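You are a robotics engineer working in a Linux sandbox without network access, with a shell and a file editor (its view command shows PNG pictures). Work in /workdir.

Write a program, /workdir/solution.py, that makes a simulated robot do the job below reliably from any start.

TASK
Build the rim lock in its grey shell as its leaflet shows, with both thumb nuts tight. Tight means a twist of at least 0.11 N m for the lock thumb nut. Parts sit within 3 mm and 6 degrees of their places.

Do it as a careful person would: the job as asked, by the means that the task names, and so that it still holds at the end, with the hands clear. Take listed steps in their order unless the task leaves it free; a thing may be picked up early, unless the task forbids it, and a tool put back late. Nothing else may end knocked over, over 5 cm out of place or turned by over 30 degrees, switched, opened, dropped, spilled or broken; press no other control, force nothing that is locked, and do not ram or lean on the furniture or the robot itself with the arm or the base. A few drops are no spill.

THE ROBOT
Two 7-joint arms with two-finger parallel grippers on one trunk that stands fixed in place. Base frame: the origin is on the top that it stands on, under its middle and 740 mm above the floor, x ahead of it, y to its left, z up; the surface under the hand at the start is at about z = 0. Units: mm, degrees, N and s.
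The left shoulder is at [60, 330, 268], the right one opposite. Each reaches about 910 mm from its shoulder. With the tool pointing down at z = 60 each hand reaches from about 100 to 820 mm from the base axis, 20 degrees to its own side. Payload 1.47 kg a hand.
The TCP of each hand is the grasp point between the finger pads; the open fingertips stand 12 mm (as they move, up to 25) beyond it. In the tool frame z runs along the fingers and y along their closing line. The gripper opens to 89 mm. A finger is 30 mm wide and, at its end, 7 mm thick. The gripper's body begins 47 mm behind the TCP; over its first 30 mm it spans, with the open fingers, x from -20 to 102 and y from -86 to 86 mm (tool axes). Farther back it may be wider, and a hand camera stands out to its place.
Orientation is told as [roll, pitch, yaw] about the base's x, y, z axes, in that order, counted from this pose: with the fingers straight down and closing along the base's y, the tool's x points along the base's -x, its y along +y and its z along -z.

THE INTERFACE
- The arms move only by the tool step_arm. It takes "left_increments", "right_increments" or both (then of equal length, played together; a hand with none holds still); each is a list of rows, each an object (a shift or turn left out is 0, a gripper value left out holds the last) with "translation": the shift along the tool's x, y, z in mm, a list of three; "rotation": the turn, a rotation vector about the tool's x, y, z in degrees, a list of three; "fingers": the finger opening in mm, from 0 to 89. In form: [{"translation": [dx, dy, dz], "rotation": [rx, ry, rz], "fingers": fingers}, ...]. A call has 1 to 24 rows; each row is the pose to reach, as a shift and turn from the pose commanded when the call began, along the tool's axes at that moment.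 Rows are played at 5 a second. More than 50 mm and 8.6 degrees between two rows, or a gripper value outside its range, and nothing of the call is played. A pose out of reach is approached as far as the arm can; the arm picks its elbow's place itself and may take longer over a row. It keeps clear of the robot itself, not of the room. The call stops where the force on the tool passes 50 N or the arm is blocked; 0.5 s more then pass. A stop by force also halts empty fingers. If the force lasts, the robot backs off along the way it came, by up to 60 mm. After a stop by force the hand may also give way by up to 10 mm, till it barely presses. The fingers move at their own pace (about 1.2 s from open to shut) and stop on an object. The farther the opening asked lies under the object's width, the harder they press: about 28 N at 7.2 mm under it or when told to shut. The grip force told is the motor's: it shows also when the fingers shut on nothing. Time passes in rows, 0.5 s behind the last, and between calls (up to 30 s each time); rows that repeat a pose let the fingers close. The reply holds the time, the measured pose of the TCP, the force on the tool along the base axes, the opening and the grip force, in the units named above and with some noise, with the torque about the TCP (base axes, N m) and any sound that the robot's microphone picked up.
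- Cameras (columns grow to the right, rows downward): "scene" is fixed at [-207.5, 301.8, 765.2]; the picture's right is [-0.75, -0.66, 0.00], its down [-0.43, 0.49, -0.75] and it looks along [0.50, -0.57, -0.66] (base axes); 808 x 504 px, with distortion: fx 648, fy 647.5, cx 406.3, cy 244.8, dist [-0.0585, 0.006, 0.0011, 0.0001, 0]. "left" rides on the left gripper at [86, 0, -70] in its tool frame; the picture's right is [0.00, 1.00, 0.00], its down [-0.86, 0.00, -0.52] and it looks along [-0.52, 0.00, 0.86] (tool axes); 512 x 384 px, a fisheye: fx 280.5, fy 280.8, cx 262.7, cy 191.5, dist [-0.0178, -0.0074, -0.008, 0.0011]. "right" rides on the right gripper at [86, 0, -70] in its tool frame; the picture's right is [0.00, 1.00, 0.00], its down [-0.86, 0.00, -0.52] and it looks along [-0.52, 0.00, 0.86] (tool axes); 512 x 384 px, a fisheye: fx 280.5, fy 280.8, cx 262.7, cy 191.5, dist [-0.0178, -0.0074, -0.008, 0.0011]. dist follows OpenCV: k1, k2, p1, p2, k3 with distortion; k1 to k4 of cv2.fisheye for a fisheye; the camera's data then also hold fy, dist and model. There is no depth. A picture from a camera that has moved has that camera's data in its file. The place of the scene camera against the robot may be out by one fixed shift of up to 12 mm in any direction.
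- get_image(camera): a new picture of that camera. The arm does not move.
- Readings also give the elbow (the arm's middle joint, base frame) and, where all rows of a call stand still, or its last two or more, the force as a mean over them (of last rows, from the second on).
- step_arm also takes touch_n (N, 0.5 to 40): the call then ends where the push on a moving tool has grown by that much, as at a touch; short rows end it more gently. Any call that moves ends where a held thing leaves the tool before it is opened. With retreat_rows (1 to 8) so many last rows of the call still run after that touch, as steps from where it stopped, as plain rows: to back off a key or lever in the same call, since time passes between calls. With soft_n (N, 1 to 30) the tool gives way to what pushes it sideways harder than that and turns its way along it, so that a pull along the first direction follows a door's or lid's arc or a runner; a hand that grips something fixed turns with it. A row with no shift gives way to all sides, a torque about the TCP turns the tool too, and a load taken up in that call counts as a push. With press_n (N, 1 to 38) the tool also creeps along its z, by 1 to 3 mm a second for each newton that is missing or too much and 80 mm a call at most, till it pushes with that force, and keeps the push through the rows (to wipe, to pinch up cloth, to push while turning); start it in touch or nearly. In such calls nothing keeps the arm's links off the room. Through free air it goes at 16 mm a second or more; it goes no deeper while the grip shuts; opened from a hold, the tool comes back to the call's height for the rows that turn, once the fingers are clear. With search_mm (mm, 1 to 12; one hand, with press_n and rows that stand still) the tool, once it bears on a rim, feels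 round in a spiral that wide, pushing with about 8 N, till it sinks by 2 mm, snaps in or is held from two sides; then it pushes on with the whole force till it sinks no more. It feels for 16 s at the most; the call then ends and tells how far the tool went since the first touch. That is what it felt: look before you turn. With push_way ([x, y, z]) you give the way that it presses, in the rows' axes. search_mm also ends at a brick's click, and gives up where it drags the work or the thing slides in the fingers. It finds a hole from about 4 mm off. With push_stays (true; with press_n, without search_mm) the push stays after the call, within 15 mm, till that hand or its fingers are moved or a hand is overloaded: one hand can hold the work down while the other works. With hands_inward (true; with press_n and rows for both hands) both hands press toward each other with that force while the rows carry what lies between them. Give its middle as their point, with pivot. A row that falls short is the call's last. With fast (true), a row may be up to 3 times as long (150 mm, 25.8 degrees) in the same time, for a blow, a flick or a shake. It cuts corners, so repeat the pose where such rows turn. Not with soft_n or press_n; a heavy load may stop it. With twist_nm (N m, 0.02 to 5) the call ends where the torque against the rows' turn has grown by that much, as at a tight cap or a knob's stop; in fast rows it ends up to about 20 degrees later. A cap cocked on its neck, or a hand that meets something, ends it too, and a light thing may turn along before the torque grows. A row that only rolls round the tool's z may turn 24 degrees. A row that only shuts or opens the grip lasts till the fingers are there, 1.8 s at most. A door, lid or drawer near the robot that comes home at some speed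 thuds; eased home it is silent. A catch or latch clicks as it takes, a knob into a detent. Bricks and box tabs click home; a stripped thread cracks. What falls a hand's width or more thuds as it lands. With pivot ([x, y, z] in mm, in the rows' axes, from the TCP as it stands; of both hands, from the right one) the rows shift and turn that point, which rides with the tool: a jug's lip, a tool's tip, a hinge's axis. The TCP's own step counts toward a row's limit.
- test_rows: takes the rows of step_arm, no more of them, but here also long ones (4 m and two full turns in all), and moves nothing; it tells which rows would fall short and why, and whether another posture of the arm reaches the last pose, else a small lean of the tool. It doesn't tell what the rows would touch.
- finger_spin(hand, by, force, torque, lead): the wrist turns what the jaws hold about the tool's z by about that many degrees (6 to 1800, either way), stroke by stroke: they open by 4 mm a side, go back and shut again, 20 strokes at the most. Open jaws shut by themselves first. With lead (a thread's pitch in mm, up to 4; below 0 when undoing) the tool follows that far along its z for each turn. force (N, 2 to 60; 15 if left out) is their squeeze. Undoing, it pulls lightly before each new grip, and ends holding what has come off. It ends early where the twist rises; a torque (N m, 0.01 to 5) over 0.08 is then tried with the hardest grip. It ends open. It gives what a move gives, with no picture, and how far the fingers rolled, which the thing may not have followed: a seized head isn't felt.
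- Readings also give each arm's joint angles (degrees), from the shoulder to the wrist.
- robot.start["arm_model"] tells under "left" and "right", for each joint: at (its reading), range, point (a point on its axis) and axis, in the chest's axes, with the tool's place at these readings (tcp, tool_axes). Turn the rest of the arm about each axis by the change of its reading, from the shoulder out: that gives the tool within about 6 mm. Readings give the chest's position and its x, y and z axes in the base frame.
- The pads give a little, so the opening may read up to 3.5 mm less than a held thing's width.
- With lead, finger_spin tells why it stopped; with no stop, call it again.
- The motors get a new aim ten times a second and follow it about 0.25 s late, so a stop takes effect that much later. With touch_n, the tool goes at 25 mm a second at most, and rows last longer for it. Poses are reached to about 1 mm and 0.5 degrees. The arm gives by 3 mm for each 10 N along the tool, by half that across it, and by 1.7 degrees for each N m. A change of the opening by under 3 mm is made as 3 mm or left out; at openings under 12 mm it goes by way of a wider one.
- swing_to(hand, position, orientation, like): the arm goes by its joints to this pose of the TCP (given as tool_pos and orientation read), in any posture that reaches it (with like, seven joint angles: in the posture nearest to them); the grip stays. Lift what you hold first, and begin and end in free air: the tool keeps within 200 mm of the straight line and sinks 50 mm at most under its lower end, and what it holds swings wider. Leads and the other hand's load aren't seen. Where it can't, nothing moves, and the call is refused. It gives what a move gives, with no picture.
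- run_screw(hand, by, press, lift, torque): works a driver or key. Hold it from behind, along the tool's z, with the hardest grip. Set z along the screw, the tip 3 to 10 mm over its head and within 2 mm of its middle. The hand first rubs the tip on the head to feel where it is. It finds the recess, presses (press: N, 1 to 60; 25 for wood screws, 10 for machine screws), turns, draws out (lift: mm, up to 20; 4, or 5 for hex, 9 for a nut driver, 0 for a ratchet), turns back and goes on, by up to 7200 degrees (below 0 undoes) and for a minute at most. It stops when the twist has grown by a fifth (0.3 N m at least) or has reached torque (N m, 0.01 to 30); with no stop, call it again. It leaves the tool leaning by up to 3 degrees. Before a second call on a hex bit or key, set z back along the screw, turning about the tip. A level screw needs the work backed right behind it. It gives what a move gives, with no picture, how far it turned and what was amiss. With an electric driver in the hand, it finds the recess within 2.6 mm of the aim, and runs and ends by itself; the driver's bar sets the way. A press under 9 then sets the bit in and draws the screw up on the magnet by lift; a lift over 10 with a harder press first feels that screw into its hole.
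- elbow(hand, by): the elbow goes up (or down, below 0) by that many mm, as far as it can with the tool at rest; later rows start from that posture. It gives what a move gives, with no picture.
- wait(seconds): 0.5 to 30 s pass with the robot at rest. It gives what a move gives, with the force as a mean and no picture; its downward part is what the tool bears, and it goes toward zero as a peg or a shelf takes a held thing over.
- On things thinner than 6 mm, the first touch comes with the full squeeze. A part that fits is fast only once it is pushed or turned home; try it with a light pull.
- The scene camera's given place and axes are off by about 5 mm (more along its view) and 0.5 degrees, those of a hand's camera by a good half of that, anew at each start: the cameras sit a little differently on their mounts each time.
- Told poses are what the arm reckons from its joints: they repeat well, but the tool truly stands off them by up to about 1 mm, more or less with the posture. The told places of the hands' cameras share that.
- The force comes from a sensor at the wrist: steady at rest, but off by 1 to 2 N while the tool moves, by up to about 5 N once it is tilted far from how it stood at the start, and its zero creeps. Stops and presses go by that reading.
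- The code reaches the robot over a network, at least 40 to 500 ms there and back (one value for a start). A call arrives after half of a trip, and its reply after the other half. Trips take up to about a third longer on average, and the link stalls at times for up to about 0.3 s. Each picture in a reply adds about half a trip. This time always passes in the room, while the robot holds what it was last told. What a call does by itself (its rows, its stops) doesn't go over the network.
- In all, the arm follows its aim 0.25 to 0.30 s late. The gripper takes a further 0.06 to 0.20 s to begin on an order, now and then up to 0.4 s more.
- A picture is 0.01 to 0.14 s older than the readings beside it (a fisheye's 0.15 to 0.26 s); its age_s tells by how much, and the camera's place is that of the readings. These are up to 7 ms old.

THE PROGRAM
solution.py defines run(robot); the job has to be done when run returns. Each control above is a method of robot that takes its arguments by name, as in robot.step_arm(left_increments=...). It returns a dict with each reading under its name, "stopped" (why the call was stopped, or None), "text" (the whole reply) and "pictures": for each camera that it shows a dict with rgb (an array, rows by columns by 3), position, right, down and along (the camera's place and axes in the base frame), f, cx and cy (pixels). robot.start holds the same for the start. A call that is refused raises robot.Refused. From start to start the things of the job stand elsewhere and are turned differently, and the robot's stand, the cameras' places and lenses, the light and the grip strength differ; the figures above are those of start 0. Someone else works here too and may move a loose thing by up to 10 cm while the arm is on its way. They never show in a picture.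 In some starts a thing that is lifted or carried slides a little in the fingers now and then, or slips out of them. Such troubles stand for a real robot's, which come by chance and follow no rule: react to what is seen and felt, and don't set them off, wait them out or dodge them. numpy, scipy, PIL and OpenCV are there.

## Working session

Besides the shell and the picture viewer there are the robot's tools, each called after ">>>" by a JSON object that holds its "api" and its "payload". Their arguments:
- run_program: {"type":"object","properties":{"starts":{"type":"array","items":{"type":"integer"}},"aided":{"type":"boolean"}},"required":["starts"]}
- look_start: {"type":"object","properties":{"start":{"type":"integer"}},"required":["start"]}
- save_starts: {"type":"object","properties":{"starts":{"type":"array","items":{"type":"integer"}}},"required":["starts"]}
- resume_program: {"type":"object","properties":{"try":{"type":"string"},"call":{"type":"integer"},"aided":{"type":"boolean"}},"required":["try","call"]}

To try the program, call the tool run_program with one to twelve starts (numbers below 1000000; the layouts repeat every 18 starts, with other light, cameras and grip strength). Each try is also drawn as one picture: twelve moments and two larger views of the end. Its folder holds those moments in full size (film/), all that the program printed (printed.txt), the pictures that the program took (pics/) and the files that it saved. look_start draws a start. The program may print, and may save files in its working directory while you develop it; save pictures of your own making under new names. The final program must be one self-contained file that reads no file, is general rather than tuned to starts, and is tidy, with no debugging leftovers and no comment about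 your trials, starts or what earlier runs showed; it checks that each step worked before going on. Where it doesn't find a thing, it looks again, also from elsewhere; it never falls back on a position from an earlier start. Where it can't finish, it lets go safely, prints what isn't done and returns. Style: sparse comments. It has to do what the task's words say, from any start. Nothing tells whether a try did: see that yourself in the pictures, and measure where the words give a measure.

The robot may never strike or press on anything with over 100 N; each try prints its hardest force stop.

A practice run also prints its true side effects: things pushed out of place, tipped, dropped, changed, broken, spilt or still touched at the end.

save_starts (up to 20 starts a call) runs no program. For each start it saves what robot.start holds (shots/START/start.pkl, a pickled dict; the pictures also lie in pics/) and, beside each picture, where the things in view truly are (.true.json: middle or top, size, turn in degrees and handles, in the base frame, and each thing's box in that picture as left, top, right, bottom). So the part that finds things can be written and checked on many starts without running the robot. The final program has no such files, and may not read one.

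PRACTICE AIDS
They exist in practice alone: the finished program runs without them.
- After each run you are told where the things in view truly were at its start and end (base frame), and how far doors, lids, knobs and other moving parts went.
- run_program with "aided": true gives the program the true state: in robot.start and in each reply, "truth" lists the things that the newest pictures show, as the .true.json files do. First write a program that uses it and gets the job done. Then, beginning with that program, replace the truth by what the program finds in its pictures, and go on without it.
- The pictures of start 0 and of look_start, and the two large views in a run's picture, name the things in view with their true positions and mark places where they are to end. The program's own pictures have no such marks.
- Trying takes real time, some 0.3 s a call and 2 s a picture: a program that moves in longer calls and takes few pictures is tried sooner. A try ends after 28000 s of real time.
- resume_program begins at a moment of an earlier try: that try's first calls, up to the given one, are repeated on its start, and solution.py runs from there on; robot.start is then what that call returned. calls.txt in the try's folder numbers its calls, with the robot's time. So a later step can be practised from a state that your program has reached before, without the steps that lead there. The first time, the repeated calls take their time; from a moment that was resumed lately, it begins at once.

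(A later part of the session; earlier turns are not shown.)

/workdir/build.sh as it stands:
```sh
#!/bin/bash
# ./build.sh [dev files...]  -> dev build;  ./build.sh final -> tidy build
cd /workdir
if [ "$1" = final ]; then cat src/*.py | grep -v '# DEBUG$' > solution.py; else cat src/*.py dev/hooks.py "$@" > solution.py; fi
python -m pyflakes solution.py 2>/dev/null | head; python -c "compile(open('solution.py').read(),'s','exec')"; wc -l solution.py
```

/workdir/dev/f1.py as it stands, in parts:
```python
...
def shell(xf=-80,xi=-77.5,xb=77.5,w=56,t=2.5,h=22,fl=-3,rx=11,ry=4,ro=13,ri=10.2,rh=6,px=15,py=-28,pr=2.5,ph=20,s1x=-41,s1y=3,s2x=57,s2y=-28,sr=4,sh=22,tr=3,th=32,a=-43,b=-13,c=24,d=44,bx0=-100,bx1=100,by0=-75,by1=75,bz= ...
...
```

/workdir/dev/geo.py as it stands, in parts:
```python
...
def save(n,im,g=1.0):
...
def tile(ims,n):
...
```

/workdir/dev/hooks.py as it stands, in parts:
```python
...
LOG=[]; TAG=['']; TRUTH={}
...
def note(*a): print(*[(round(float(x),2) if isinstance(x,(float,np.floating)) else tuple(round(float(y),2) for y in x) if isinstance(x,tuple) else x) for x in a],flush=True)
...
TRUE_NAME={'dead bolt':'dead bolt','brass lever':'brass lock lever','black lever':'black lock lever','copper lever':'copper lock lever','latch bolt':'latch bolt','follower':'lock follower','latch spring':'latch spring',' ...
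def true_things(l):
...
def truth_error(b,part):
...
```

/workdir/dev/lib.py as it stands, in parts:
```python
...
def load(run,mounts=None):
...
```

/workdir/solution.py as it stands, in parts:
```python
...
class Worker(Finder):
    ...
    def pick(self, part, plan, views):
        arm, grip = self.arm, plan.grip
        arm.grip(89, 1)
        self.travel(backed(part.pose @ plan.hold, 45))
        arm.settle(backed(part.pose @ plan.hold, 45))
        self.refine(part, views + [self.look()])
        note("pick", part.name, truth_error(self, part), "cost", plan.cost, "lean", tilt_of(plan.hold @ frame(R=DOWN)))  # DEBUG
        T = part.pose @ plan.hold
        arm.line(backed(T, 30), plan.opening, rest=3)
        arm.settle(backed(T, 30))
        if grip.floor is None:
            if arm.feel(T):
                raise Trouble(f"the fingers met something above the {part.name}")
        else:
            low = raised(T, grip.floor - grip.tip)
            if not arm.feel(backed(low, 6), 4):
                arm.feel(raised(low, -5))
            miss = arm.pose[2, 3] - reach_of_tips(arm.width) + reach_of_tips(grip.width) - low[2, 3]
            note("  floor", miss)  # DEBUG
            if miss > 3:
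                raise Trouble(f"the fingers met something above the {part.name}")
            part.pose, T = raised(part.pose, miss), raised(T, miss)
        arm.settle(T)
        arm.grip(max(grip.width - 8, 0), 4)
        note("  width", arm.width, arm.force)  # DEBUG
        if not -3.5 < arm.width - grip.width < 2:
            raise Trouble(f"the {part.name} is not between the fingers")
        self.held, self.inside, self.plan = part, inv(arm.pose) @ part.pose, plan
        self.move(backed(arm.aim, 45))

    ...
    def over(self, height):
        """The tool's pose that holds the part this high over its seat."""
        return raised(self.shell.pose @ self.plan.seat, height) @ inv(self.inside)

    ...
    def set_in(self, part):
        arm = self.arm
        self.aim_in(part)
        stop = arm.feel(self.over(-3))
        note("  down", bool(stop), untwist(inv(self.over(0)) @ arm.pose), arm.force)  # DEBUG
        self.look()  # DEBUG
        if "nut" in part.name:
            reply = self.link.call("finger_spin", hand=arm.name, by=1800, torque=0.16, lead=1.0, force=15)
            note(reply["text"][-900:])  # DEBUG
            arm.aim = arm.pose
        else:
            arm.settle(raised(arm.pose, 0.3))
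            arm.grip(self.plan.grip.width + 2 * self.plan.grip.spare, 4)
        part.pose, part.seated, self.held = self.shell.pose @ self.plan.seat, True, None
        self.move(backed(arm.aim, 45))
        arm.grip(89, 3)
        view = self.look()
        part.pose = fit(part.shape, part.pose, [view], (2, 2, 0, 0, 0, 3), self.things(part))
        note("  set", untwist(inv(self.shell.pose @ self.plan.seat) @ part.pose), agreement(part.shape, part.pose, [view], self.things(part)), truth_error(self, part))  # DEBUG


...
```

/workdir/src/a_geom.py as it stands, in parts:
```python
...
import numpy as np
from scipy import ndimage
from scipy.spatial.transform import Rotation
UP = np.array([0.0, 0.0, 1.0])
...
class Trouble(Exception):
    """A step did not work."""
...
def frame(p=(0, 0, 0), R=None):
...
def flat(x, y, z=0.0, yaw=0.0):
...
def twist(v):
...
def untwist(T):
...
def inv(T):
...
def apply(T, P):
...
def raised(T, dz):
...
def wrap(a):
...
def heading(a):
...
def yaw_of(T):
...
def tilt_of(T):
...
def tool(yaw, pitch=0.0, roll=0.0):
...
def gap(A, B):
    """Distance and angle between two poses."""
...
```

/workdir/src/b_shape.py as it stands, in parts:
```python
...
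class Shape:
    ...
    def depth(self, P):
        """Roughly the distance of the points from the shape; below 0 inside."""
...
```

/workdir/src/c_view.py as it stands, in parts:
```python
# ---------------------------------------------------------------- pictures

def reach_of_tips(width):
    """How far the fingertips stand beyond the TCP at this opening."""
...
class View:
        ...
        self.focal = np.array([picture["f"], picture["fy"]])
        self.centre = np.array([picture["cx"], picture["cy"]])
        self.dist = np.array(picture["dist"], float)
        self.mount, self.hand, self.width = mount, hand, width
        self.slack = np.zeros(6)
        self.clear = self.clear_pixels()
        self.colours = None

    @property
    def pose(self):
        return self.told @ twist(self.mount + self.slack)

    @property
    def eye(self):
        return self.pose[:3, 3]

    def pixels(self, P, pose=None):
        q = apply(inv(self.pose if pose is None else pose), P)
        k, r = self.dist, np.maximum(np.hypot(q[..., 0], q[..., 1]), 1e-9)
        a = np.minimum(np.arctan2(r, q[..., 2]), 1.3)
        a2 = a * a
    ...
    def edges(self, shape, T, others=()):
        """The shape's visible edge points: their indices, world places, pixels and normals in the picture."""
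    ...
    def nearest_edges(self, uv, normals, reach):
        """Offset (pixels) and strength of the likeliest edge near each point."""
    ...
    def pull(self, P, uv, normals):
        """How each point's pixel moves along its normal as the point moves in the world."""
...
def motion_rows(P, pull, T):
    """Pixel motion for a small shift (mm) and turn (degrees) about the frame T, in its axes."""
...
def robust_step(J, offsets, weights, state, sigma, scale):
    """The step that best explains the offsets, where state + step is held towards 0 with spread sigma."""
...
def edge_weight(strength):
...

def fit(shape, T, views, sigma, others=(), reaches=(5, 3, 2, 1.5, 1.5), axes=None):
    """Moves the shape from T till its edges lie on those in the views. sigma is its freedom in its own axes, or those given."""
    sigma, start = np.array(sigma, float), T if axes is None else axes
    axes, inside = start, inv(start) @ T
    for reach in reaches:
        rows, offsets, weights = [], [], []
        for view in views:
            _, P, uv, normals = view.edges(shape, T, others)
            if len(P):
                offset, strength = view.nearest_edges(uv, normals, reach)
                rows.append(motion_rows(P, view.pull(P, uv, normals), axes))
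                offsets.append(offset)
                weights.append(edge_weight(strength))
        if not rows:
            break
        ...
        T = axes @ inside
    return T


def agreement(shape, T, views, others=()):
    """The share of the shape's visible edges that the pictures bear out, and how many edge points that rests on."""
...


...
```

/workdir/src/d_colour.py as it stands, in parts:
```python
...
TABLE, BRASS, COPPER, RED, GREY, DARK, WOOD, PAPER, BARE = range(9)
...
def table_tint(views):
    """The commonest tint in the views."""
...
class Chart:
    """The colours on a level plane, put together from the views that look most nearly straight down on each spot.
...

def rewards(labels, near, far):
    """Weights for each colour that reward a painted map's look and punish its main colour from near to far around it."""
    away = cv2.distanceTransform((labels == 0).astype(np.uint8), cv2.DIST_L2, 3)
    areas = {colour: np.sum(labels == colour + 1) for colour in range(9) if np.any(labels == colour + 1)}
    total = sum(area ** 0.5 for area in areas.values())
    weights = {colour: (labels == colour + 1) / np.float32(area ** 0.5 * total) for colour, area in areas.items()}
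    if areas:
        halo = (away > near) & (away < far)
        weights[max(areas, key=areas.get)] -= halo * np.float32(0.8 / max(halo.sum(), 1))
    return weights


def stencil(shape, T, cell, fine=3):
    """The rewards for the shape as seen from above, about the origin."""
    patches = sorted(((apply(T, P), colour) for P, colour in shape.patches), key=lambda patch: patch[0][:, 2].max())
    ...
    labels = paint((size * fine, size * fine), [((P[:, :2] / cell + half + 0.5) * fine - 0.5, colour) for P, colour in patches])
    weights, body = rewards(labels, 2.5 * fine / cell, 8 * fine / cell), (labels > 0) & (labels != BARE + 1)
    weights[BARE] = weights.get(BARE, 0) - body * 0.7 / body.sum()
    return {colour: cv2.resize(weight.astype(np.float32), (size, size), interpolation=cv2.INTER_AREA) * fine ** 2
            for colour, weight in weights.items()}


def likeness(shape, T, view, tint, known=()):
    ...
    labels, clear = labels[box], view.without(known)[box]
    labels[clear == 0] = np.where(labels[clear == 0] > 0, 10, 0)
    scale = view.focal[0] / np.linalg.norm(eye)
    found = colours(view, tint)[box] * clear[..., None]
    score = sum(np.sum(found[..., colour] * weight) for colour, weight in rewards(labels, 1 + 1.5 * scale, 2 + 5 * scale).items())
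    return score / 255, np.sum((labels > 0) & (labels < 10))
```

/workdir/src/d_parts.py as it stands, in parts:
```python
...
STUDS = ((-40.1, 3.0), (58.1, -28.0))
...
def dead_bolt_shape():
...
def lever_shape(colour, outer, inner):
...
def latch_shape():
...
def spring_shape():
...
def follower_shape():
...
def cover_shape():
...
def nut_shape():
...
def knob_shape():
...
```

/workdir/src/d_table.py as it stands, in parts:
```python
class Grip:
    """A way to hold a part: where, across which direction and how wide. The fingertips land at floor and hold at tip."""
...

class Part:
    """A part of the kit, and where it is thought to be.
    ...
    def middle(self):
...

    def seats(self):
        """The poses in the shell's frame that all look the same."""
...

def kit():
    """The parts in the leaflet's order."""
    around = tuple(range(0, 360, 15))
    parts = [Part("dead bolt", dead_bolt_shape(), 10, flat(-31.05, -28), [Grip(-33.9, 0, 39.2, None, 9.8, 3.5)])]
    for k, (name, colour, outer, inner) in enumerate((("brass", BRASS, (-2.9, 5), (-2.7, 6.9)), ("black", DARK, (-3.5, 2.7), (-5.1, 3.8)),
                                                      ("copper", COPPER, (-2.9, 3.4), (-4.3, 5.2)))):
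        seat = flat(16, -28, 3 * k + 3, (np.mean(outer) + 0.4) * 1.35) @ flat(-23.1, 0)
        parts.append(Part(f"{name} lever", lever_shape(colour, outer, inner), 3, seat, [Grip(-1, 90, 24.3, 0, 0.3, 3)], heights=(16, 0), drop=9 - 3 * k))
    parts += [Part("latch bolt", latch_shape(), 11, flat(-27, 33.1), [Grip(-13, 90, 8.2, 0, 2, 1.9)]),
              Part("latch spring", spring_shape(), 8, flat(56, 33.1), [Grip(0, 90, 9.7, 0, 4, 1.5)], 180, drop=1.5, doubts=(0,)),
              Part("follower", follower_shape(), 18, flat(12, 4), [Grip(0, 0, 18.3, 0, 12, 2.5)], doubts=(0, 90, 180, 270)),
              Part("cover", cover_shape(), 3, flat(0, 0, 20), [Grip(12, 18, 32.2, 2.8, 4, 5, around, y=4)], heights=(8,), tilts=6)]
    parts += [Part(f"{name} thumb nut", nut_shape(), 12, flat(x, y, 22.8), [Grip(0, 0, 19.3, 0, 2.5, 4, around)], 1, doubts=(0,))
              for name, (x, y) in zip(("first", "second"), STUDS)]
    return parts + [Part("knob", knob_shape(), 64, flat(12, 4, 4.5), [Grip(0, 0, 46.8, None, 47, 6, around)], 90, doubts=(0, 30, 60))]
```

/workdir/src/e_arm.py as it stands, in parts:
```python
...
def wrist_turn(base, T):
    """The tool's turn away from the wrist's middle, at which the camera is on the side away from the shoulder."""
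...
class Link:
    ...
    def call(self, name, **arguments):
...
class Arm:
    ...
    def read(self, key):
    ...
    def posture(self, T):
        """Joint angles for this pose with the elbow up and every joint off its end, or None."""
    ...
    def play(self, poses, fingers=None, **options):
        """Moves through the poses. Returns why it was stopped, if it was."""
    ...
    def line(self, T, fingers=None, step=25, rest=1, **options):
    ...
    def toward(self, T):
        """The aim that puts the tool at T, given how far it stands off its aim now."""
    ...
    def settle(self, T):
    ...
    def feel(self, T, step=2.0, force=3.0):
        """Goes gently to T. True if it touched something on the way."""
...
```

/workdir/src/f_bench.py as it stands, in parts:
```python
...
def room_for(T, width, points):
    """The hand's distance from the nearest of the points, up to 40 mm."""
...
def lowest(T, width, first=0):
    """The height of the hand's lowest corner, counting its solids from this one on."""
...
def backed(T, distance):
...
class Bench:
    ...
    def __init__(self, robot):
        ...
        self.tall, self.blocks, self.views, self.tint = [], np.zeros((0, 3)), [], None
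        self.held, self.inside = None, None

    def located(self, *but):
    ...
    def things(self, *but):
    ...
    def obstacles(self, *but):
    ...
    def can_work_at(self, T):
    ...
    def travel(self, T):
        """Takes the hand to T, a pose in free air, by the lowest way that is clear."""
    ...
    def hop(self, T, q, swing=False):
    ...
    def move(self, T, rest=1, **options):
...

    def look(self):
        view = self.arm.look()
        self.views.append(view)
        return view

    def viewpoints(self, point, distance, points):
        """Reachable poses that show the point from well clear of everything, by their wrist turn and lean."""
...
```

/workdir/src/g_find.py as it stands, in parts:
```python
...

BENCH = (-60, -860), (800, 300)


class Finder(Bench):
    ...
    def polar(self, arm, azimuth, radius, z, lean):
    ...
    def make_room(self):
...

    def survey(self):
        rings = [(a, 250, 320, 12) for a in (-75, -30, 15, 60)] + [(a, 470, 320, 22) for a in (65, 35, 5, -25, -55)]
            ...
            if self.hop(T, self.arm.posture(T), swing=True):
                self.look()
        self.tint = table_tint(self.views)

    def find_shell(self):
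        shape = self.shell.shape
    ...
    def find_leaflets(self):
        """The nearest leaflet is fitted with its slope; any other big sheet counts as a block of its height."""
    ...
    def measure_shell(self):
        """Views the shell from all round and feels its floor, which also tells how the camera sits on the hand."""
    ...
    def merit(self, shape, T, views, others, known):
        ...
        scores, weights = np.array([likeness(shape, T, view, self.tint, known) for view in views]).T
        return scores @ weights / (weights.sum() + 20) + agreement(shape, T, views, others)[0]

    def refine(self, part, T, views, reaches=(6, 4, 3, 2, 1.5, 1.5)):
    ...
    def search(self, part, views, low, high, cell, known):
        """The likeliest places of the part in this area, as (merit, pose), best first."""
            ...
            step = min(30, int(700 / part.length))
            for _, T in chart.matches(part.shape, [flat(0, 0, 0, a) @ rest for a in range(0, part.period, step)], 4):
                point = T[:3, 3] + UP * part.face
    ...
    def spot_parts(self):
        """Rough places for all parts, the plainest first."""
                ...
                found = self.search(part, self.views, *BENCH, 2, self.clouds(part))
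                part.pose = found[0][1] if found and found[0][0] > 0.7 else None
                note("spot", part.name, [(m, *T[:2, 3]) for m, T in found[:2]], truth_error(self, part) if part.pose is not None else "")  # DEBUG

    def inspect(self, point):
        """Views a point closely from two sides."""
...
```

View /workdir/v/a.png

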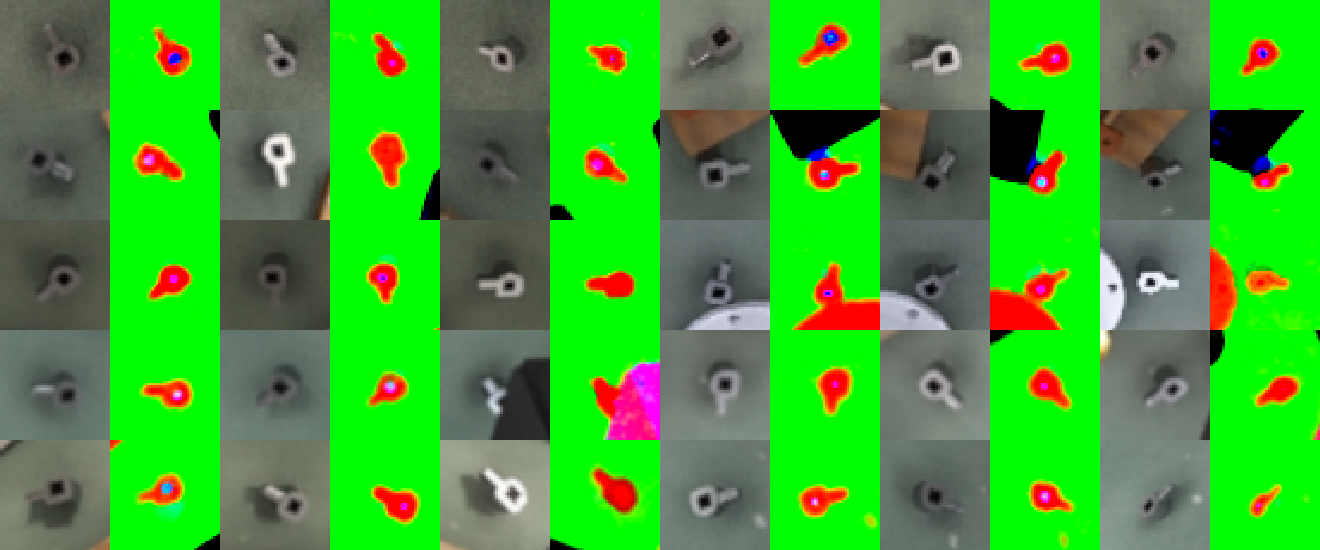

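```bash
cd /workdir; python - <<'E'
p='/workdir/src/d_colour.py'; s=open(p).read()
a=s.index('def rewards'); b=s.index('def stencil')
s=s[:a]+'''def rewards(labels, near, far):
    """Weights for each colour that reward a painted map's look and punish its main colour in the halo from near to far."""
    away = cv2.distanceTransform((labels == 0).astype(np.uint8), cv2.DIST_L2, 3)
    halo = (away > near) & (away < far)
    halo = halo / np.float32(max(halo.sum(), 1))
    areas = {colour: np.sum(labels == colour + 1) for colour in range(9) if np.any(labels == colour + 1)}
    total = sum(area ** 0.5 for area in areas.values())
    weights = {colour: (labels == colour + 1) / np.float32(area ** 0.5 * total) for colour, area in areas.items()}
    if areas:
        weights[max(areas, key=areas.get)] -= 0.8 * halo
    return weights, halo


'''+s[b:]
s=s.replace('''    weights, body = rewards(labels, 2.5 * fine / cell, 8 * fine / cell), (labels > 0) & (labels != BARE + 1)
    weights[BARE] = weights.get(BARE, 0) - body * 0.7 / body.sum()
''','''    weights, halo = rewards(labels, 2.5 * fine / cell, 8 * fine / cell)
    body = (labels > 0) & (labels != BARE + 1)
    weights[BARE] = weights.get(BARE, 0.35 * halo) - body * 0.7 / body.sum()
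''')
s=s.replace('''    labels[clear == 0] = np.where(labels[clear == 0] > 0, 10, 0)
''','')
s=s.replace('''    score = sum(np.sum(found[..., colour] * weight) for colour, weight in rewards(labels, 1 + 1.5 * scale, 2 + 5 * scale).items())
    return score / 255, np.sum((labels > 0) & (labels < 10))
''','''    score = sum(np.sum(found[..., colour] * weight) for colour, weight in rewards(labels, 1 + 1.5 * scale, 2 + 5 * scale)[0].items())
    body = (labels > 0) & (labels < 10)
    return score / 255, body.sum() * (np.sum(clear[body]) / max(body.sum(), 1)) ** 4
''')
open(p,'w').write(s)
p='/workdir/src/g_find.py'; s=open(p).read()
s=s.replace("for a in range(0, part.period, step)], 4):","for a in range(0, part.period, step)], 5):")
s=s.replace("(weights.sum() + 20)","(weights.sum() + 10)")
open(p,'w').write(s)
E
cd dev; (python t4.py 0 3 4 6 7 8 > /tmp/a.txt 2>&1 & python t4.py 9 13 14 15 16 17 > /tmp/b.txt 2>&1; wait); cat /tmp/a.txt /tmp/b.txt; python t5.py 'dead bolt' 15 13
```

```text
0 -90 0 cove 1.61|0.70 knob 1.59|0.62y10 latc 1.56|0.72 dead 1.57|0.82 bras 1.66|1.03 blac 1.49|0.63 copp 1.53|0.65 spri 1.33|0.90 foll 1.32|0.52 nut 1.38|0.95 nut 1.34|0.95 39
3 -90 0 cove 1.65|0.54 knob 1.70|0.60 latc 1.50|0.85 dead 1.60|0.80 bras 1.71|1.10 blac 1.58|1.06 copp 1.61|0.65 spri 1.37|0.69 foll 1.35|0.76 nut 1.46|0.95 nut 1.44|0.95 40
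4 -90 0 cove 1.52|0.57 knob 1.52|0.59y-15 latc 1.31|0.72 dead 1.44|0.81 bras 1.55|0.98 blac 1.38|0.73 copp 1.41|0.62 spri 1.25|0.68 foll 1.18|0.45 nut 1.32|0.88 nut 1.30|0.88 37
6 -90 178 cove 1.66|0.93 knob 1.68|0.56y38 latc 1.54|0.79 dead 1.52|0.88 bras 1.51|1.06 blac 1.53|0.79 copp 1.57|0.44 spri 1.35|0.78 foll 1.18|0.89 nut 1.45|0.57 nut 1.44|0.57 38
7 -90 271 cove 1.60|0.93 knob 1.54|0.63 latc 1.44|0.71 dead 1.55|0.81 bras 1.53|1.03 blac 1.44|0.84 copp 1.53|0.40 spri 1.06|0.23 foll 1.15|0.72 nut 1.41|0.58 nut 1.37|0.58 30
8 -90 25 cove 1.67|0.64 knob 1.62|0.61 latc 1.42|0.73 dead 1.61|0.76 bras 1.70|1.04 blac 1.54|0.93 copp 1.64|0.68 spri 1.41|0.68 foll 1.20|0.81 nut 1.45|0.98 nut 1.43|0.98 35
9 -90 415 cove 1.57|0.70 knob 1.55|0.53y-15 latc 1.48|0.70 dead 1.47|0.86 bras 1.53|0.98 blac 1.25|0.79 copp 1.46|0.64 spri 1.24|0.65 foll 1.00|0.81 nut 1.30|0.59 nut 1.23|0.59 40
13 -90 202 cove 1.69|0.88 knob 1.55|0.53y-37 latc 1.42|0.70 dead 1.47|0.86 bras 1.46|1.00 blac 1.47|0.67 copp 1.45|0.61 spri 1.32|0.63 foll 1.25|0.98 nut 1.29|0.54 nut 1.18|0.54 38
14 -90 161 cove 1.71|0.90 knob 1.64|0.60y8 latc 1.24|0.76 dead 1.53|0.85 bras 1.43|1.01 blac 1.52|0.95 copp 1.49|0.62 spri 1.25|0.63 foll 1.24|0.76 nut 1.44|0.58 nut MISS|0.75!![621. 272.] 38
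15 -90 86 cove 1.60|1.06 knob 1.59|0.57 latc 1.38|0.63 dead 1.47|0.92 bras 1.52|0.91 blac 1.28|0.85 copp 1.49|0.58 spri 1.14|0.49 foll 1.21|0.83 nut 1.35|0.52 nut 1.30|0.88 38
16 -90 16 cove 1.65|0.69 knob 1.62|0.61y-10 latc 1.34|0.69 dead 1.57|0.87 bras 1.66|1.06 blac 1.54|0.99 copp 1.60|0.68 spri 1.43|0.77 foll 1.17|0.80 nut 1.45|0.97 nut 1.34|0.97 32
17 -90 16 cove 1.63|0.66 knob 1.56|0.61 latc 1.42|0.78 dead 1.49|0.91 bras 1.61|0.98 blac 1.56|0.97 copp 1.54|0.60 spri 1.20|0.65 foll 1.19|0.77 nut 1.32|1.03 nut 1.31|1.03 34
```

```bash
cd /workdir; cd dev; python - <<'E'
from lib import *
L,m=load('014_start0'); m['right'][:]=L[-1]['mount']; last={}
for i,l in enumerate(L):
    tr=l['truth']; tr=tr['things'] if isinstance(tr,dict) else tr
    for t in tr:
        if t['name'] in('latch bolt','lock follower','latch spring') and i>56:
            k=(t['centre'],t['yaw'],t['tilt'])
            if last.get(t['name'])!=k: print(i,l['tag'],t['name'],k)
            last[t['name']]=k
print(L[-1]['truth'].keys() if isinstance(L[-1]['truth'],dict) else L[-1]['truth'][-1])
save('a',tile([L[i]['view'].rgb[60:] for i in (73,74,81,103)],2),0.7)
E
```

```text
57 latch bolt latch bolt ([379.0, -223.0, 33.0], -90.0, 3)
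57 latch bolt lock follower ([146.0, -34.0, 10.0], 1.0, 0)
57 latch bolt latch spring ([240.0, -199.0, 5.0], -176.0, 0)
58 latch bolt latch bolt ([379.0, -223.0, 31.0], -90.0, 0)
62 latch spring latch spring ([383.0, -305.0, 68.0], -90.0, 0)
63 latch spring latch spring ([383.0, -306.0, 50.0], -89.0, 1)
64 latch spring latch spring ([383.0, -307.0, 50.0], -89.0, 1)
65 latch spring latch spring ([383.0, -306.0, 29.0], -89.0, 1)
66 latch spring latch spring ([383.0, -306.0, 27.0], -89.0, 0)
70 follower lock follower ([359.0, -261.0, 73.0], -90.0, 0)
71 follower lock follower ([360.0, -261.0, 55.0], -90.0, 0)
72 follower lock follower ([359.0, -262.0, 55.0], -90.0, 1)
73 follower lock follower ([360.0, -262.0, 32.0], -91.0, 0)
74 follower latch bolt ([379.0, -226.0, 31.0], -90.0, 0)
105 knob lock follower ([360.0, -262.0, 32.0], -93.0, 0)
{'name': 'black dimmer knob', 'centre': [225.0, 390.0, 17.0], 'size': [24.0, 24.0, 17.0], 'yaw': -90.0, 'tilt': 0, 'foot_top_z': [8.0, 25.0]}
```

View /workdir/v/a.png

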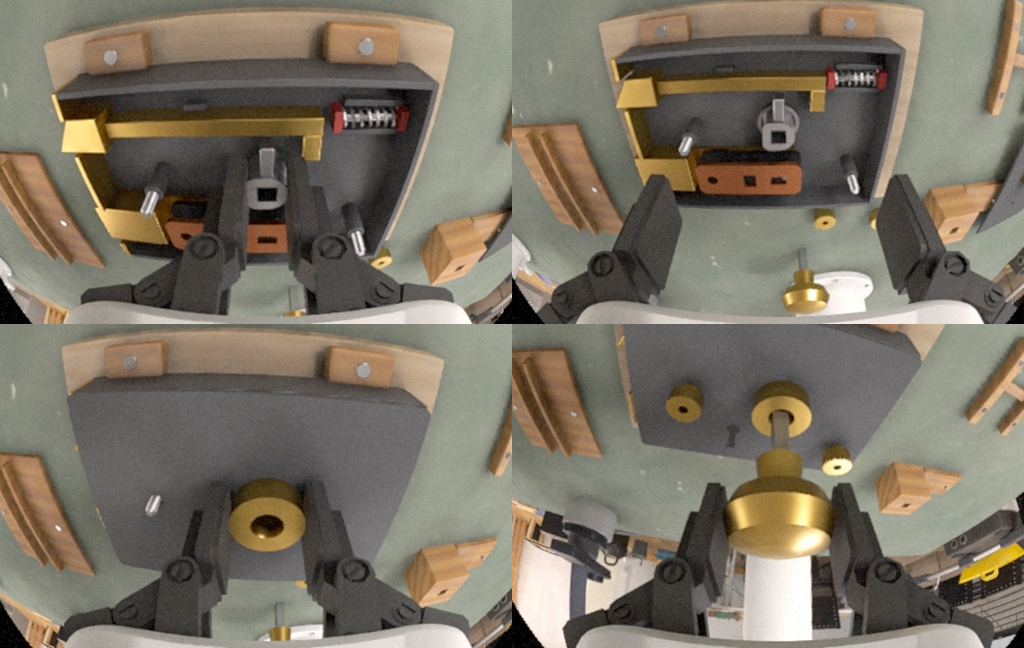

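```bash
cd /workdir; python - <<'E'
p='/workdir/src/c_view.py'; s=open(p).read()
a=s.index('def fit('); b=s.index('def agreement')
s=s[:a]+'''def fit_group(things, views, sigma, axes, others=(), reaches=(5, 3, 2, 1.5, 1.5)):
    """The common motion that lays the edges of the things on those in the views. sigma is its freedom in the axes given."""
    sigma, motion = np.array(sigma, float), np.eye(4)
    for reach in reaches:
        rows, offsets, weights = [], [], []
        group = [(shape, motion @ T) for shape, T in things]
        for view, (k, (shape, T)) in itertools.product(views, enumerate(group)):
            _, P, uv, normals = view.edges(shape, T, [*others, *group[:k], *group[k + 1:]])
            if len(P):
                offset, strength = view.nearest_edges(uv, normals, reach)
                rows.append(motion_rows(P, view.pull(P, uv, normals), motion @ axes))
                offsets.append(offset)
                weights.append(edge_weight(strength))
        if not rows:
            break
        step = robust_step(np.vstack(rows), np.concatenate(offsets), np.concatenate(weights),
                           untwist(inv(axes) @ motion @ axes), sigma, reach / 2)
        motion = motion @ axes @ twist(step) @ inv(axes)
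    return motion


def fit(shape, T, views, sigma, others=(), reaches=(5, 3, 2, 1.5, 1.5), axes=None):
    return fit_group([(shape, T)], views, sigma, T if axes is None else axes, others, reaches) @ T


'''+s[b:]
open(p,'w').write(s)

p='/workdir/src/d_table.py'; s=open(p).read()
a=s.index('class Grip:'); b=s.index('class Part:')
s=s[:a]+'''AROUND = tuple(range(0, 360, 15))


class Grip:
    """A way to hold a part: where, across which direction and how wide.

    The fingertips hold at the height tip; where floor is given they first feel for that height. spare is the room a
    side to let go with in the shell; a grip without it only serves to fetch the part.
    """

    def __init__(self, x, y, across, width, floor, tip, spare=None, turns=(0, 180)):
        self.x, self.y, self.across, self.width = x, y, across, width
        self.floor, self.tip, self.spare, self.turns = floor, tip, spare, turns

    def hold(self, extra, lean):
        """The tool's pose in the part's frame. A leaning finger takes the part near its lowest corner."""
        R = tool(self.across - 90 + extra, lean)
        edge = np.array([14.0 * np.sign(-R[2, 0]), 0, 0]) if lean else np.zeros(3)
        corner = np.array([self.x, self.y, self.tip]) + R @ edge * (1, 1, 0) * (1 - min(abs(lean) / 45, 0.6))
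        return frame(corner - R @ (edge + (0, 0, reach_of_tips(self.width))), R)


'''+s[b:]
a=s.index('def kit()')
s=s[:a]+'''def kit():
    """The parts in the leaflet's order."""
    parts = [Part("dead bolt", dead_bolt_shape(), 10, flat(-31.05, -28),
                  [Grip(-33.9, 0, 0, 39.2, None, 9.8, 3.5), Grip(-28, 0, 90, 27.8, 0, 3)])]
    for k, (name, colour, outer, inner) in enumerate((("brass", BRASS, (-2.9, 5), (-2.7, 6.9)), ("black", DARK, (-3.5, 2.7), (-5.1, 3.8)),
                                                      ("copper", COPPER, (-2.9, 3.4), (-4.3, 5.2)))):
        seat = flat(16, -28, 3 * k + 3, (np.mean(outer) + 0.4) * 1.35) @ flat(-23.1, 0)
        grips = [Grip(-1, 0, 90, 24.3, 0, 0.3, 3), Grip(0, 0, 0, 66.4, 0, 0.3)]
        parts.append(Part(f"{name} lever", lever_shape(colour, outer, inner), 3, seat, grips, heights=(16, 0), drop=9.3 - 3 * k))
    parts += [Part("latch bolt", latch_shape(), 11, flat(-26.7, 33.1), [Grip(-13, 0, 90, 8.2, 0, 2, 1.9)]),
              Part("latch spring", spring_shape(), 8, flat(55.8, 33.1), [Grip(0, 0, 90, 9.7, 0, 4.6, 1.5), Grip(0, 0, 0, 33.8, 0, 1)],
                   180, drop=1.2, doubts=(0,)),
              Part("follower", follower_shape(), 18, flat(12, 4), [Grip(0, -2.5, 0, 18.3, 0, 13, 2.5), Grip(0, 6.5, 90, 31.3, 0, 4)],
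                   doubts=(0, 90, 180, 270)),
              Part("cover", cover_shape(), 3, flat(0, 0, 20), [Grip(12, 4, 18, 32.2, 2.8, 4, 5, AROUND)], heights=(8,), tilts=6)]
    parts += [Part(f"{name} thumb nut", nut_shape(), 12, flat(x, y, 22.8), [Grip(0, 0, 0, 19.3, 0, 3.5, 4, AROUND)], 1, drop=6.5, doubts=(0,))
              for name, (x, y) in zip(("first", "second"), STUDS)]
    return parts + [Part("knob", knob_shape(), 64, flat(12, 4, 4.5), [Grip(0, 0, 0, 46.8, None, 47, 6, AROUND)], 90, doubts=(0, 30, 60))]


'''
s=s.replace('''    def seats(self):''','''    @property
    def is_nut(self):
        return self.period == 1

    def seats(self):''')
open(p,'w').write(s)

p='/workdir/src/f_bench.py'; s=open(p).read()
s=s.replace('''    def look(self):
        view = self.arm.look()
        self.views.append(view)
        return view

''','')
s=s.replace("self.held, self.inside = None, None","self.held, self.inside = None, None\n        self.named = {part.name: part for part in self.parts}")
open(p,'w').write(s)

p='/workdir/src/g_find.py'; s=open(p).read()
s=s.replace("self.look()","self.arm.look()")
a=s.index('    def survey'); b=s.index('    def find_shell')
s=s[:a]+'''    def survey(self, offset=0):
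        """New views of the whole bench from high above."""
        places = [(a, 250, 320, 12) for a in (-75, -30, 15, 60)] + [(a, 470, 320, 22) for a in (65, 35, 5, -25, -55)]
        self.views = []
        for azimuth, *rest in places:
            T = self.polar(self.arm, azimuth + offset, *rest)
            if self.arm.aim[2, 3] < 300:
                self.travel(T)
            elif not self.hop(T, self.arm.posture(T), swing=True):
                continue
            self.views.append(self.arm.look())
        self.tint = table_tint(self.views)

    def sweep(self):
        """New views of the whole bench from as low as is safe."""
        points, views = self.obstacles(), []
        for k, (radius, step) in enumerate(((170, 45), (330, 27), (490, 19), (640, 15))):
            for azimuth in np.arange(-100, 85, step)[::(-1) ** k]:
                point = self.arm.base + heading(azimuth) * radius
                if np.all((point[:2] > BENCH[0]) & (point[:2] < BENCH[1])):
                    for _, _, T in itertools.islice(self.viewpoints(point, 230, points), 1):
                        self.travel(T)
                        views.append(self.arm.look())
        return views

'''+s[b:]
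s=s.replace("found[0][0] > 0.7 else","found[0][0] > 0.9 else")
s=s.replace('''                note("spot", part.name, [(m, *T[:2, 3]) for m, T in found[:2]], truth_error(self, part) if part.pose is not None else "")  # DEBUG
''','''        note("spotted", [part.name for part in self.parts if part.pose is None], "missing")  # DEBUG
''')
s=s.rstrip('\n')+'''

    def recognise(self, part, views, point):
        """Looks for the part in close views of a point."""
        known = self.posts + self.tall + [other.cloud for other in self.located(part) if np.linalg.norm(other.middle - point) > 25]
        found = self.search(part, views, point[:2] - 130, point[:2] + 130, 1.5, known)
        note("  recognise", [(m, *T[:3, 3]) for m, T in found[:2]])  # DEBUG
        found = [(merit - np.linalg.norm(apply(T, part.centre) - point) / 1000, T) for merit, T in found if merit > SURE]
        part.pose = max(found, key=lambda pair: pair[0])[1] if found else None
        return bool(found)

    def guesses(self, part):
        """Places where the part may be, with ever more effort."""
        if part.pose is not None:
            yield part.middle
        self.survey(10)
        self.spot_parts()
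        if part.pose is not None:
            yield part.middle
        views = self.sweep()
        for merit, T in self.search(part, views, *BENCH, 2, self.posts + self.tall + [self.shell.cloud])[:3]:
            if merit > 0.8:
                yield apply(T, part.centre)

    def find(self, part):
        """Fixes the part's pose from close by. Returns the views that show it."""
        for point in self.guesses(part):
            for _ in range(2):
                views = self.inspect(point)
                if not self.recognise(part, views, point):
                    break
                if np.linalg.norm(part.middle - point) < 40:
                    return views
                point = part.middle
        raise Trouble(f"the {part.name} is not to be found")

    def clutter(self, views, low, high, *but):
        """A chart's points at table height and which of them hold something unknown."""
        chart = Chart(self.views + views, self.tint, low, high, 1, 3, self.posts + [part.cloud for part in self.located(*but)])
        taken = ndimage.binary_erosion(ndimage.binary_opening(chart.seen & (chart.layers[BARE] < 0.4), np.ones((3, 3))))
        return chart, taken


'''
s=s.replace("BENCH = (-60, -860), (800, 300)\n","BENCH = (-60, -860), (800, 300)\nSURE = 1.0\n")
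open(p,'w').write(s)
E
cat > src/h_work.py <<'E'
# ---------------------------------------------------------------- choosing a grip

LEANS = (0, 12, -12, 22, -22, 32, -32)


class Plan:
    """A grip in use. approach is the tool's pose in the part's frame as the fingers come, hold once they have shut."""

    def __init__(self, grip, extra, skew, lean):
        self.grip, self.key, self.lean = grip, (grip.across + extra + skew, lean), lean
        self.approach, self.hold = grip.hold(extra + skew, lean), grip.hold(extra, lean)
        self.span = grip.width / np.cos(np.radians(skew)) + 28 * abs(np.tan(np.radians(skew)))
        self.cost = abs(lean) / 4 + abs(skew) / 2
        self.opening, self.seat = None, None


class Planner(Finder):
    """Chooses how to take a part and where to put it."""

    def around(self, T, *but):
        points = self.obstacles(*but)
        return points[np.linalg.norm(points[:, :2] - T[:2, 3], axis=1) < 300]

    def wrist_cost(self, T):
        return (wrist_turn(self.arm.base, T) / 80) ** 2

    def seat_for(self, part, plan, points):
        """The best of the part's equal seats for this grip and its cost; no seat if the grip won't do in the shell."""
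        if plan.grip.spare is not None and not (plan.lean and part.is_nut):
            tools = [(self.shell.pose @ seat @ plan.hold, seat) for seat in part.seats()]
            for T, seat in sorted(tools, key=lambda pair: self.wrist_cost(pair[0]))[:3]:
                if self.can_work_at(T) and room_for(raised(T, part.drop), plan.grip.width + 2 * plan.grip.spare, points) > -1.2:
                    return seat, self.wrist_cost(T)
        return None, 100 if part.period == 90 else 15

    def neighbours(self, part, views):
        """The known things near a part, and the unknown ones as columns."""
        points = self.around(part.pose, part)
        if part.pose[2, 3] > 5:
            return points
        chart, taken = self.clutter(views, part.middle[:2] - 90, part.middle[:2] + 90)
        feet = chart.points[taken]
        for other in self.located():
            feet = feet[np.min([other.shape.depth(apply(inv(other.pose), feet + UP * z)) for z in (0, 10)], 0) > 4]
        return np.vstack([points] + [feet + UP * z for z in (1, 10, 20, 30, 38)])

    def choose(self, part, views, failed):
        """The cheapest way to take the part from where it lies."""
        near, inside, best = self.neighbours(part, views), self.around(self.shell.pose, part), None
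        plans = [Plan(grip, extra, skew, lean) for grip in part.grips for extra in grip.turns for lean in LEANS
                 for skew in ((0,) if grip.turns is AROUND else (0, 15, -15, 28, -28))]
        for plan in plans:
            plan.cost += self.wrist_cost(part.pose @ plan.approach) + 3 * (part.name == "cover") * abs(heading(plan.key[0] - 18)[1])
            plan.cost += sum(25 * np.exp(-(wrap(plan.key[0] - turned) / 25) ** 2 - ((plan.lean - lean) / 8) ** 2) for turned, lean in failed)
        for plan in sorted(plans, key=lambda plan: plan.cost):
            grip, T = plan.grip, part.pose @ plan.approach
            if best and plan.cost > best.cost:
                break
            if plan.span > 82 or lowest(T, grip.width, 4) < 12 or not self.can_work_at(T):
                continue
            low = T if grip.floor is None else raised(T, grip.floor - grip.tip + 1)
            for spare in (5, 2.5):
                plan.opening = plan.span + 2 * spare
                room = min(room_for(pose, plan.opening, near) for pose in (low, backed(T, 20), backed(T, 45)))
                if room > 1.5:
                    break
            plan.seat, cost = self.seat_for(part, plan, inside)
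            plan.cost += cost + max(0, 6 - room) / 2 + (room < 0.5) * (20 - 3 * room)
            if not best or plan.cost < best.cost:
                best = plan
        if not best:
            raise Trouble(f"the {part.name} is out of reach")
        note("  plan", best.key, "cost", best.cost, "opening", best.opening, "seat", best.seat is not None)  # DEBUG
        return best

    def free_places(self, part, avoid):
        """Poses on bare table from which the held part is easily taken again, best first."""
        chart, taken = self.clutter([], *BENCH)
        spots = chart.points[::6, ::6].reshape(-1, 3) * (1, 1, 0)
        room = 3 * ndimage.distance_transform_edt(~taken & chart.seen)[::6, ::6].ravel() - part.length / 2
        points = self.obstacles()
        room = np.minimum(room, spatial.cKDTree(points[::4, :2]).query(spots[:, :2])[0] - part.length / 2)
        cost = np.abs(np.linalg.norm(spots - self.arm.base, axis=1) - 380) / 40 + np.linalg.norm(spots - self.arm.aim[:3, 3], axis=1) / 120
        cost += np.maximum(0, 45 - room) / 3 + 100 * (room < 15) + sum(100 * (np.linalg.norm(spots - spot, axis=1) < 50) for spot in avoid)
        grip, inside = part.grips[0], self.around(self.shell.pose)
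        again = [plan for plan in (Plan(grip, extra, 0, 0) for extra in grip.turns[::max(1, len(grip.turns) // 4)]) if self.seat_for(part, plan, inside)[0] is not None]
        for spot in spots[np.argsort(cost)[:40]]:
            poses = [flat(*spot, a) @ frame(-part.centre * (1, 1, 0)) for a in range(0, 360, 20)]
            for P in sorted(poses, key=lambda P: self.wrist_cost(P @ inv(self.inside)) + min([self.wrist_cost(P @ plan.hold) for plan in again] or [0]))[:4]:
                T = P @ inv(self.inside)
                if self.can_work_at(T) and min(room_for(pose, self.arm.width + 12, points) for pose in (T, backed(T, 45))) > 8:
                    yield P
                    break


# ---------------------------------------------------------------- picking and placing

class Worker(Planner):
    """Takes the parts up and sets them in."""

    def holds(self):
        return self.held is not None and self.arm.width > self.plan.grip.width - 4

    def pick(self, part, plan, views):
        arm, grip = self.arm, plan.grip
        self.travel(backed(part.pose @ plan.approach, 45))
        view = arm.look()
        pose = self.refine(part, part.pose, views + [view])
        pose = fit(part.shape, pose, [view], (0.3, 0.3, 0, 0, 0, 0), self.things(part), (3, 2, 1.5))
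        merit = self.merit(part.shape, pose, [view], self.things(part), ())
        note("  pick", merit, truth_error(self, part))  # DEBUG
        if merit < 0.6:
            raise Trouble(f"the {part.name} is no longer where it was")
        part.pose, T = pose, pose @ plan.approach
        self.move(arm.toward(backed(T, 32)), rest=4, fingers=plan.opening)
        if grip.floor is None:
            if arm.feel(backed(T, 20), 4) or arm.feel(T):
                raise Trouble(f"the fingers met something above the {part.name}")
        else:
            low = raised(T, grip.floor - grip.tip)
            touched = arm.feel(backed(low, 8), 4) or arm.feel(low) or arm.feel(raised(low, -4))
            miss = arm.pose[2, 3] - reach_of_tips(arm.width) + reach_of_tips(grip.width) - low[2, 3]
            note("  floor", touched, miss)  # DEBUG
            if miss > 3:
                raise Trouble(f"the fingers met something above the {part.name}")
            if touched and not plan.lean:
                part.pose, T = raised(part.pose, miss), raised(T, miss)
        arm.settle(T)
        if gap(arm.pose, T)[0] > 2:
            raise Trouble(f"the hand does not get to the {part.name}")
        arm.grip(max(grip.width - 8, 0), 4)
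        note("  width", arm.width)  # DEBUG
        if not -3.5 < arm.width - grip.width < 2.5:
            raise Trouble(f"the {part.name} is not between the fingers")
        self.held, self.plan, self.inside = part, plan, inv(arm.pose) @ T @ inv(plan.hold)
        self.move(raised(arm.aim, 8), rest=0, step=8)
        self.move(backed(arm.aim, 40), rest=0)

    def see_held(self, view):
        """Updates how the part sits in the fingers."""
        part, hand = self.held, view.hand
        if not self.holds():
            raise Trouble(f"the {part.name} has slipped out")
        axes = hand @ frame((0, 0, reach_of_tips(self.arm.width) - 5))
        pose = fit(part.shape, hand @ self.inside, [view], (1.5, 0.5, 0.15, 0.5, 1.5, 0.7), axes=axes, reaches=(7, 5, 3, 2, 1.5, 1.5))
        note("    in hand", untwist(inv(axes) @ pose @ inv(hand @ self.inside) @ axes), agreement(part.shape, pose, [view]), truth_in_hand(self, pose))  # DEBUG
        self.inside, part.pose = inv(hand) @ pose, pose

    def see_shell(self, views, *but):
        """Updates the pose of the shell with all that sits in it."""
        seated = [part for part in self.parts if part.seated and part not in but]
        group = [self.shell] + [part for part in seated if part.name == "cover"]
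        others = [part.thing for part in (*seated, *but) if part not in group]
        motion = fit_group([part.thing for part in group], views, (2, 2, 0, 0, 0, 1), self.shell.pose, others, (5, 3, 2, 1.5, 1.5))
        for part in (self.shell, *seated):
            part.pose = motion @ part.pose
        note("    shell", self.shell.pose[:2, 3], yaw_of(self.shell.pose), agreement(*group[-1].thing, views, others))  # DEBUG

    def target(self):
        part, seat = self.held, self.plan.seat
        if part.period == 90:
            follower = self.named["follower"]
            return follower.pose @ inv(follower.seat) @ seat
        return self.shell.pose @ seat

    def over(self, height):
        """The tool's pose that holds the part this high over its seat."""
        return raised(self.target(), height) @ inv(self.inside)

    def line_up(self, part, heights):
        arm = self.arm
        for k, height in enumerate(heights):
            self.move(arm.toward(self.over(height)), rest=2)
            view = arm.look()
            self.see_held(view)
            self.see_shell([view], part)
            if k and gap(arm.pose, self.over(height))[0] < 0.4:
                break
        arm.settle(self.over(heights[-1]))

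    def height(self):
        return self.arm.pose[2, 3] - self.over(0)[2, 3]

    def set_in(self, part):
        arm, near = self.arm, part.clears + 4
        self.travel(self.over(max(near + 15, 45 - part.seat[2, 3])))
        for attempt in range(3):
            self.line_up(part, (near + 15, near, near))
            for force in (3, 9):
                arm.feel(self.over(-3), force=force)
                note("  down", self.height(), untwist(inv(self.over(0)) @ arm.pose)[:2], arm.force)  # DEBUG
                if not self.holds():
                    raise Trouble(f"the {part.name} has slipped out")
                if self.height() < part.drop + 1.3:
                    return
            self.move(raised(arm.aim, near - self.height()), step=6)
        raise Trouble(f"the {part.name} does not go in")

    def let_go(self, pose, spare):
        arm, part = self.arm, self.held
        arm.play([raised(arm.aim, 0.3)] * 4, self.plan.grip.width + 2 * spare)
        self.held, part.pose = None, pose
        self.back_off()

    def back_off(self):
        arm = self.arm
        arm.aim = arm.pose
        arm.line(backed(arm.aim, 48), rest=0, step=12)
        arm.grip(89, 1)

    def put_down(self, part):
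        """Sets the held part on a free spot of the table."""
        arm, tried = self.arm, []
        self.see_held(arm.look())
        for _ in range(3):
            for P in itertools.islice(self.free_places(part, tried), 1):
                T = P @ inv(self.inside)
                self.travel(raised(T, 45))
                if not arm.feel(raised(T, 8), 4):
                    arm.feel(raised(T, -4))
                note("  put down", P[:2, 3], arm.pose[2, 3] - T[2, 3])  # DEBUG
                if arm.pose[2, 3] < T[2, 3] + 4:
                    return self.let_go(P, 5)
                tried.append(P[:3, 3])
                self.move(raised(T, 45))
        raise Trouble(f"there is no room for the {part.name}")

    def tighten(self, part):
        arm = self.arm
        for _ in range(4):
            reply = self.link.call("finger_spin", hand=arm.name, by=1800, torque=0.16, lead=1.0, force=15)
            note({k: v for k, v in reply.items() if not k.startswith(("left", "right", "chest", "text", "truth", "pictures"))}, arm.pose[:3, 3] - self.over(0)[:3, 3])  # DEBUG
            arm.aim = arm.pose
            if reply["stopped"]:
                break

    def check(self, part):
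        """Whether the part sits in its place, seen from two sides."""
        seat = part.pose
        views = self.inspect(part.middle)
        before = self.shell.pose
        self.see_shell(views, part)
        seat = self.shell.pose @ inv(before) @ seat
        others = self.things(part)
        part.pose = fit(part.shape, seat, views, (2, 2, 2, 2, 2, 4 * (not part.is_nut)), others, (6, 4, 3, 2, 1.5, 1.5))
        error = untwist(inv(seat) @ part.pose)
        note("  check", error, self.merit(part.shape, part.pose, views, others, ()), agreement(part.shape, part.pose, views, others), truth_error(self, part))  # DEBUG
        return np.linalg.norm(error[:3]) < 2.2 and np.linalg.norm(error[3:]) < 4.5

    def recover(self):
        """Empties the hand and gets it clear."""
        if self.holds():
            self.arm.aim = self.arm.pose
            self.arm.line(raised(self.arm.aim, max(0, 45 - self.held.pose[2, 3])), step=10)
            self.put_down(self.held)
        else:
            if self.held:
                self.held.pose = flat(*(self.arm.pose @ self.inside)[:2, 3])
            self.held = None
            self.arm.aim = self.arm.pose
            self.arm.grip(self.arm.width + 6, 3)
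            self.back_off()

    def install(self, part):
        failed = []
        for _ in range(8):
            try:
                views = self.find(part)
                plan = self.choose(part, views, failed)
                failed.append(plan.key)
                self.pick(part, plan, views)
                failed.clear()
                if plan.seat is None:
                    self.put_down(part)
                    continue
                self.set_in(part)
                if part.is_nut:
                    self.tighten(part)
                self.let_go(self.target(), plan.grip.spare)
                part.seated = self.check(part)
                if part.seated:
                    return
                return  # DEBUG
            except Trouble as trouble:
                print(f"{trouble}; trying again")
                self.recover()
        raise Trouble(f"the {part.name} is not in its place")

    def build(self):
        self.make_room()
        for offset in (0, 15, -15):
            self.survey(offset)
            if self.find_shell():
                break
        else:
            raise Trouble("the shell is not to be found")
        self.find_leaflets()
        self.measure_shell()
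        self.spot_parts()
        for part in self.parts:
            note("==", part.name, self.link.readings["time_s"], len(LOG)); TAG[0] = part.name  # DEBUG
            self.install(part)
            part.seated = True  # DEBUG


def run(robot):
    worker = Worker(robot)
    try:
        worker.build()
    except Trouble as trouble:
        print(f"Not done: {trouble}.")
    finally:  # DEBUG
        dump()  # DEBUG
E
sed -i 's/^from scipy import ndimage$/from scipy import ndimage, spatial/' src/a_geom.py
cat >> dev/hooks.py <<'E'
def truth_in_hand(b,pose):
    part=b.held; c=[t for t in true_things(LOG[-1]) if t['name']==TRUE_NAME[part.name]]
    if not c: return ''
    m=apply(pose,part.centre); t=min(c,key=lambda t:np.linalg.norm(t['centre']-m))
    return f"[#{len(LOG)-1} d {(t['centre']-m).round(1)} dyaw {wrap(t['yaw']-yaw_of(pose)):.0f} tilt {t['tilt']}/{tilt_of(pose):.1f}]"
def dump():
    for l in LOG:
        l['pic']=dict(l['pic']); 
    pickle.dump(LOG,open('log.pkl','wb'))
E
./build.sh; df -h /workdir | tail -1
```

```text
1531 solution.py
/dev/vda        252G  2.1G   80G   3% /
```

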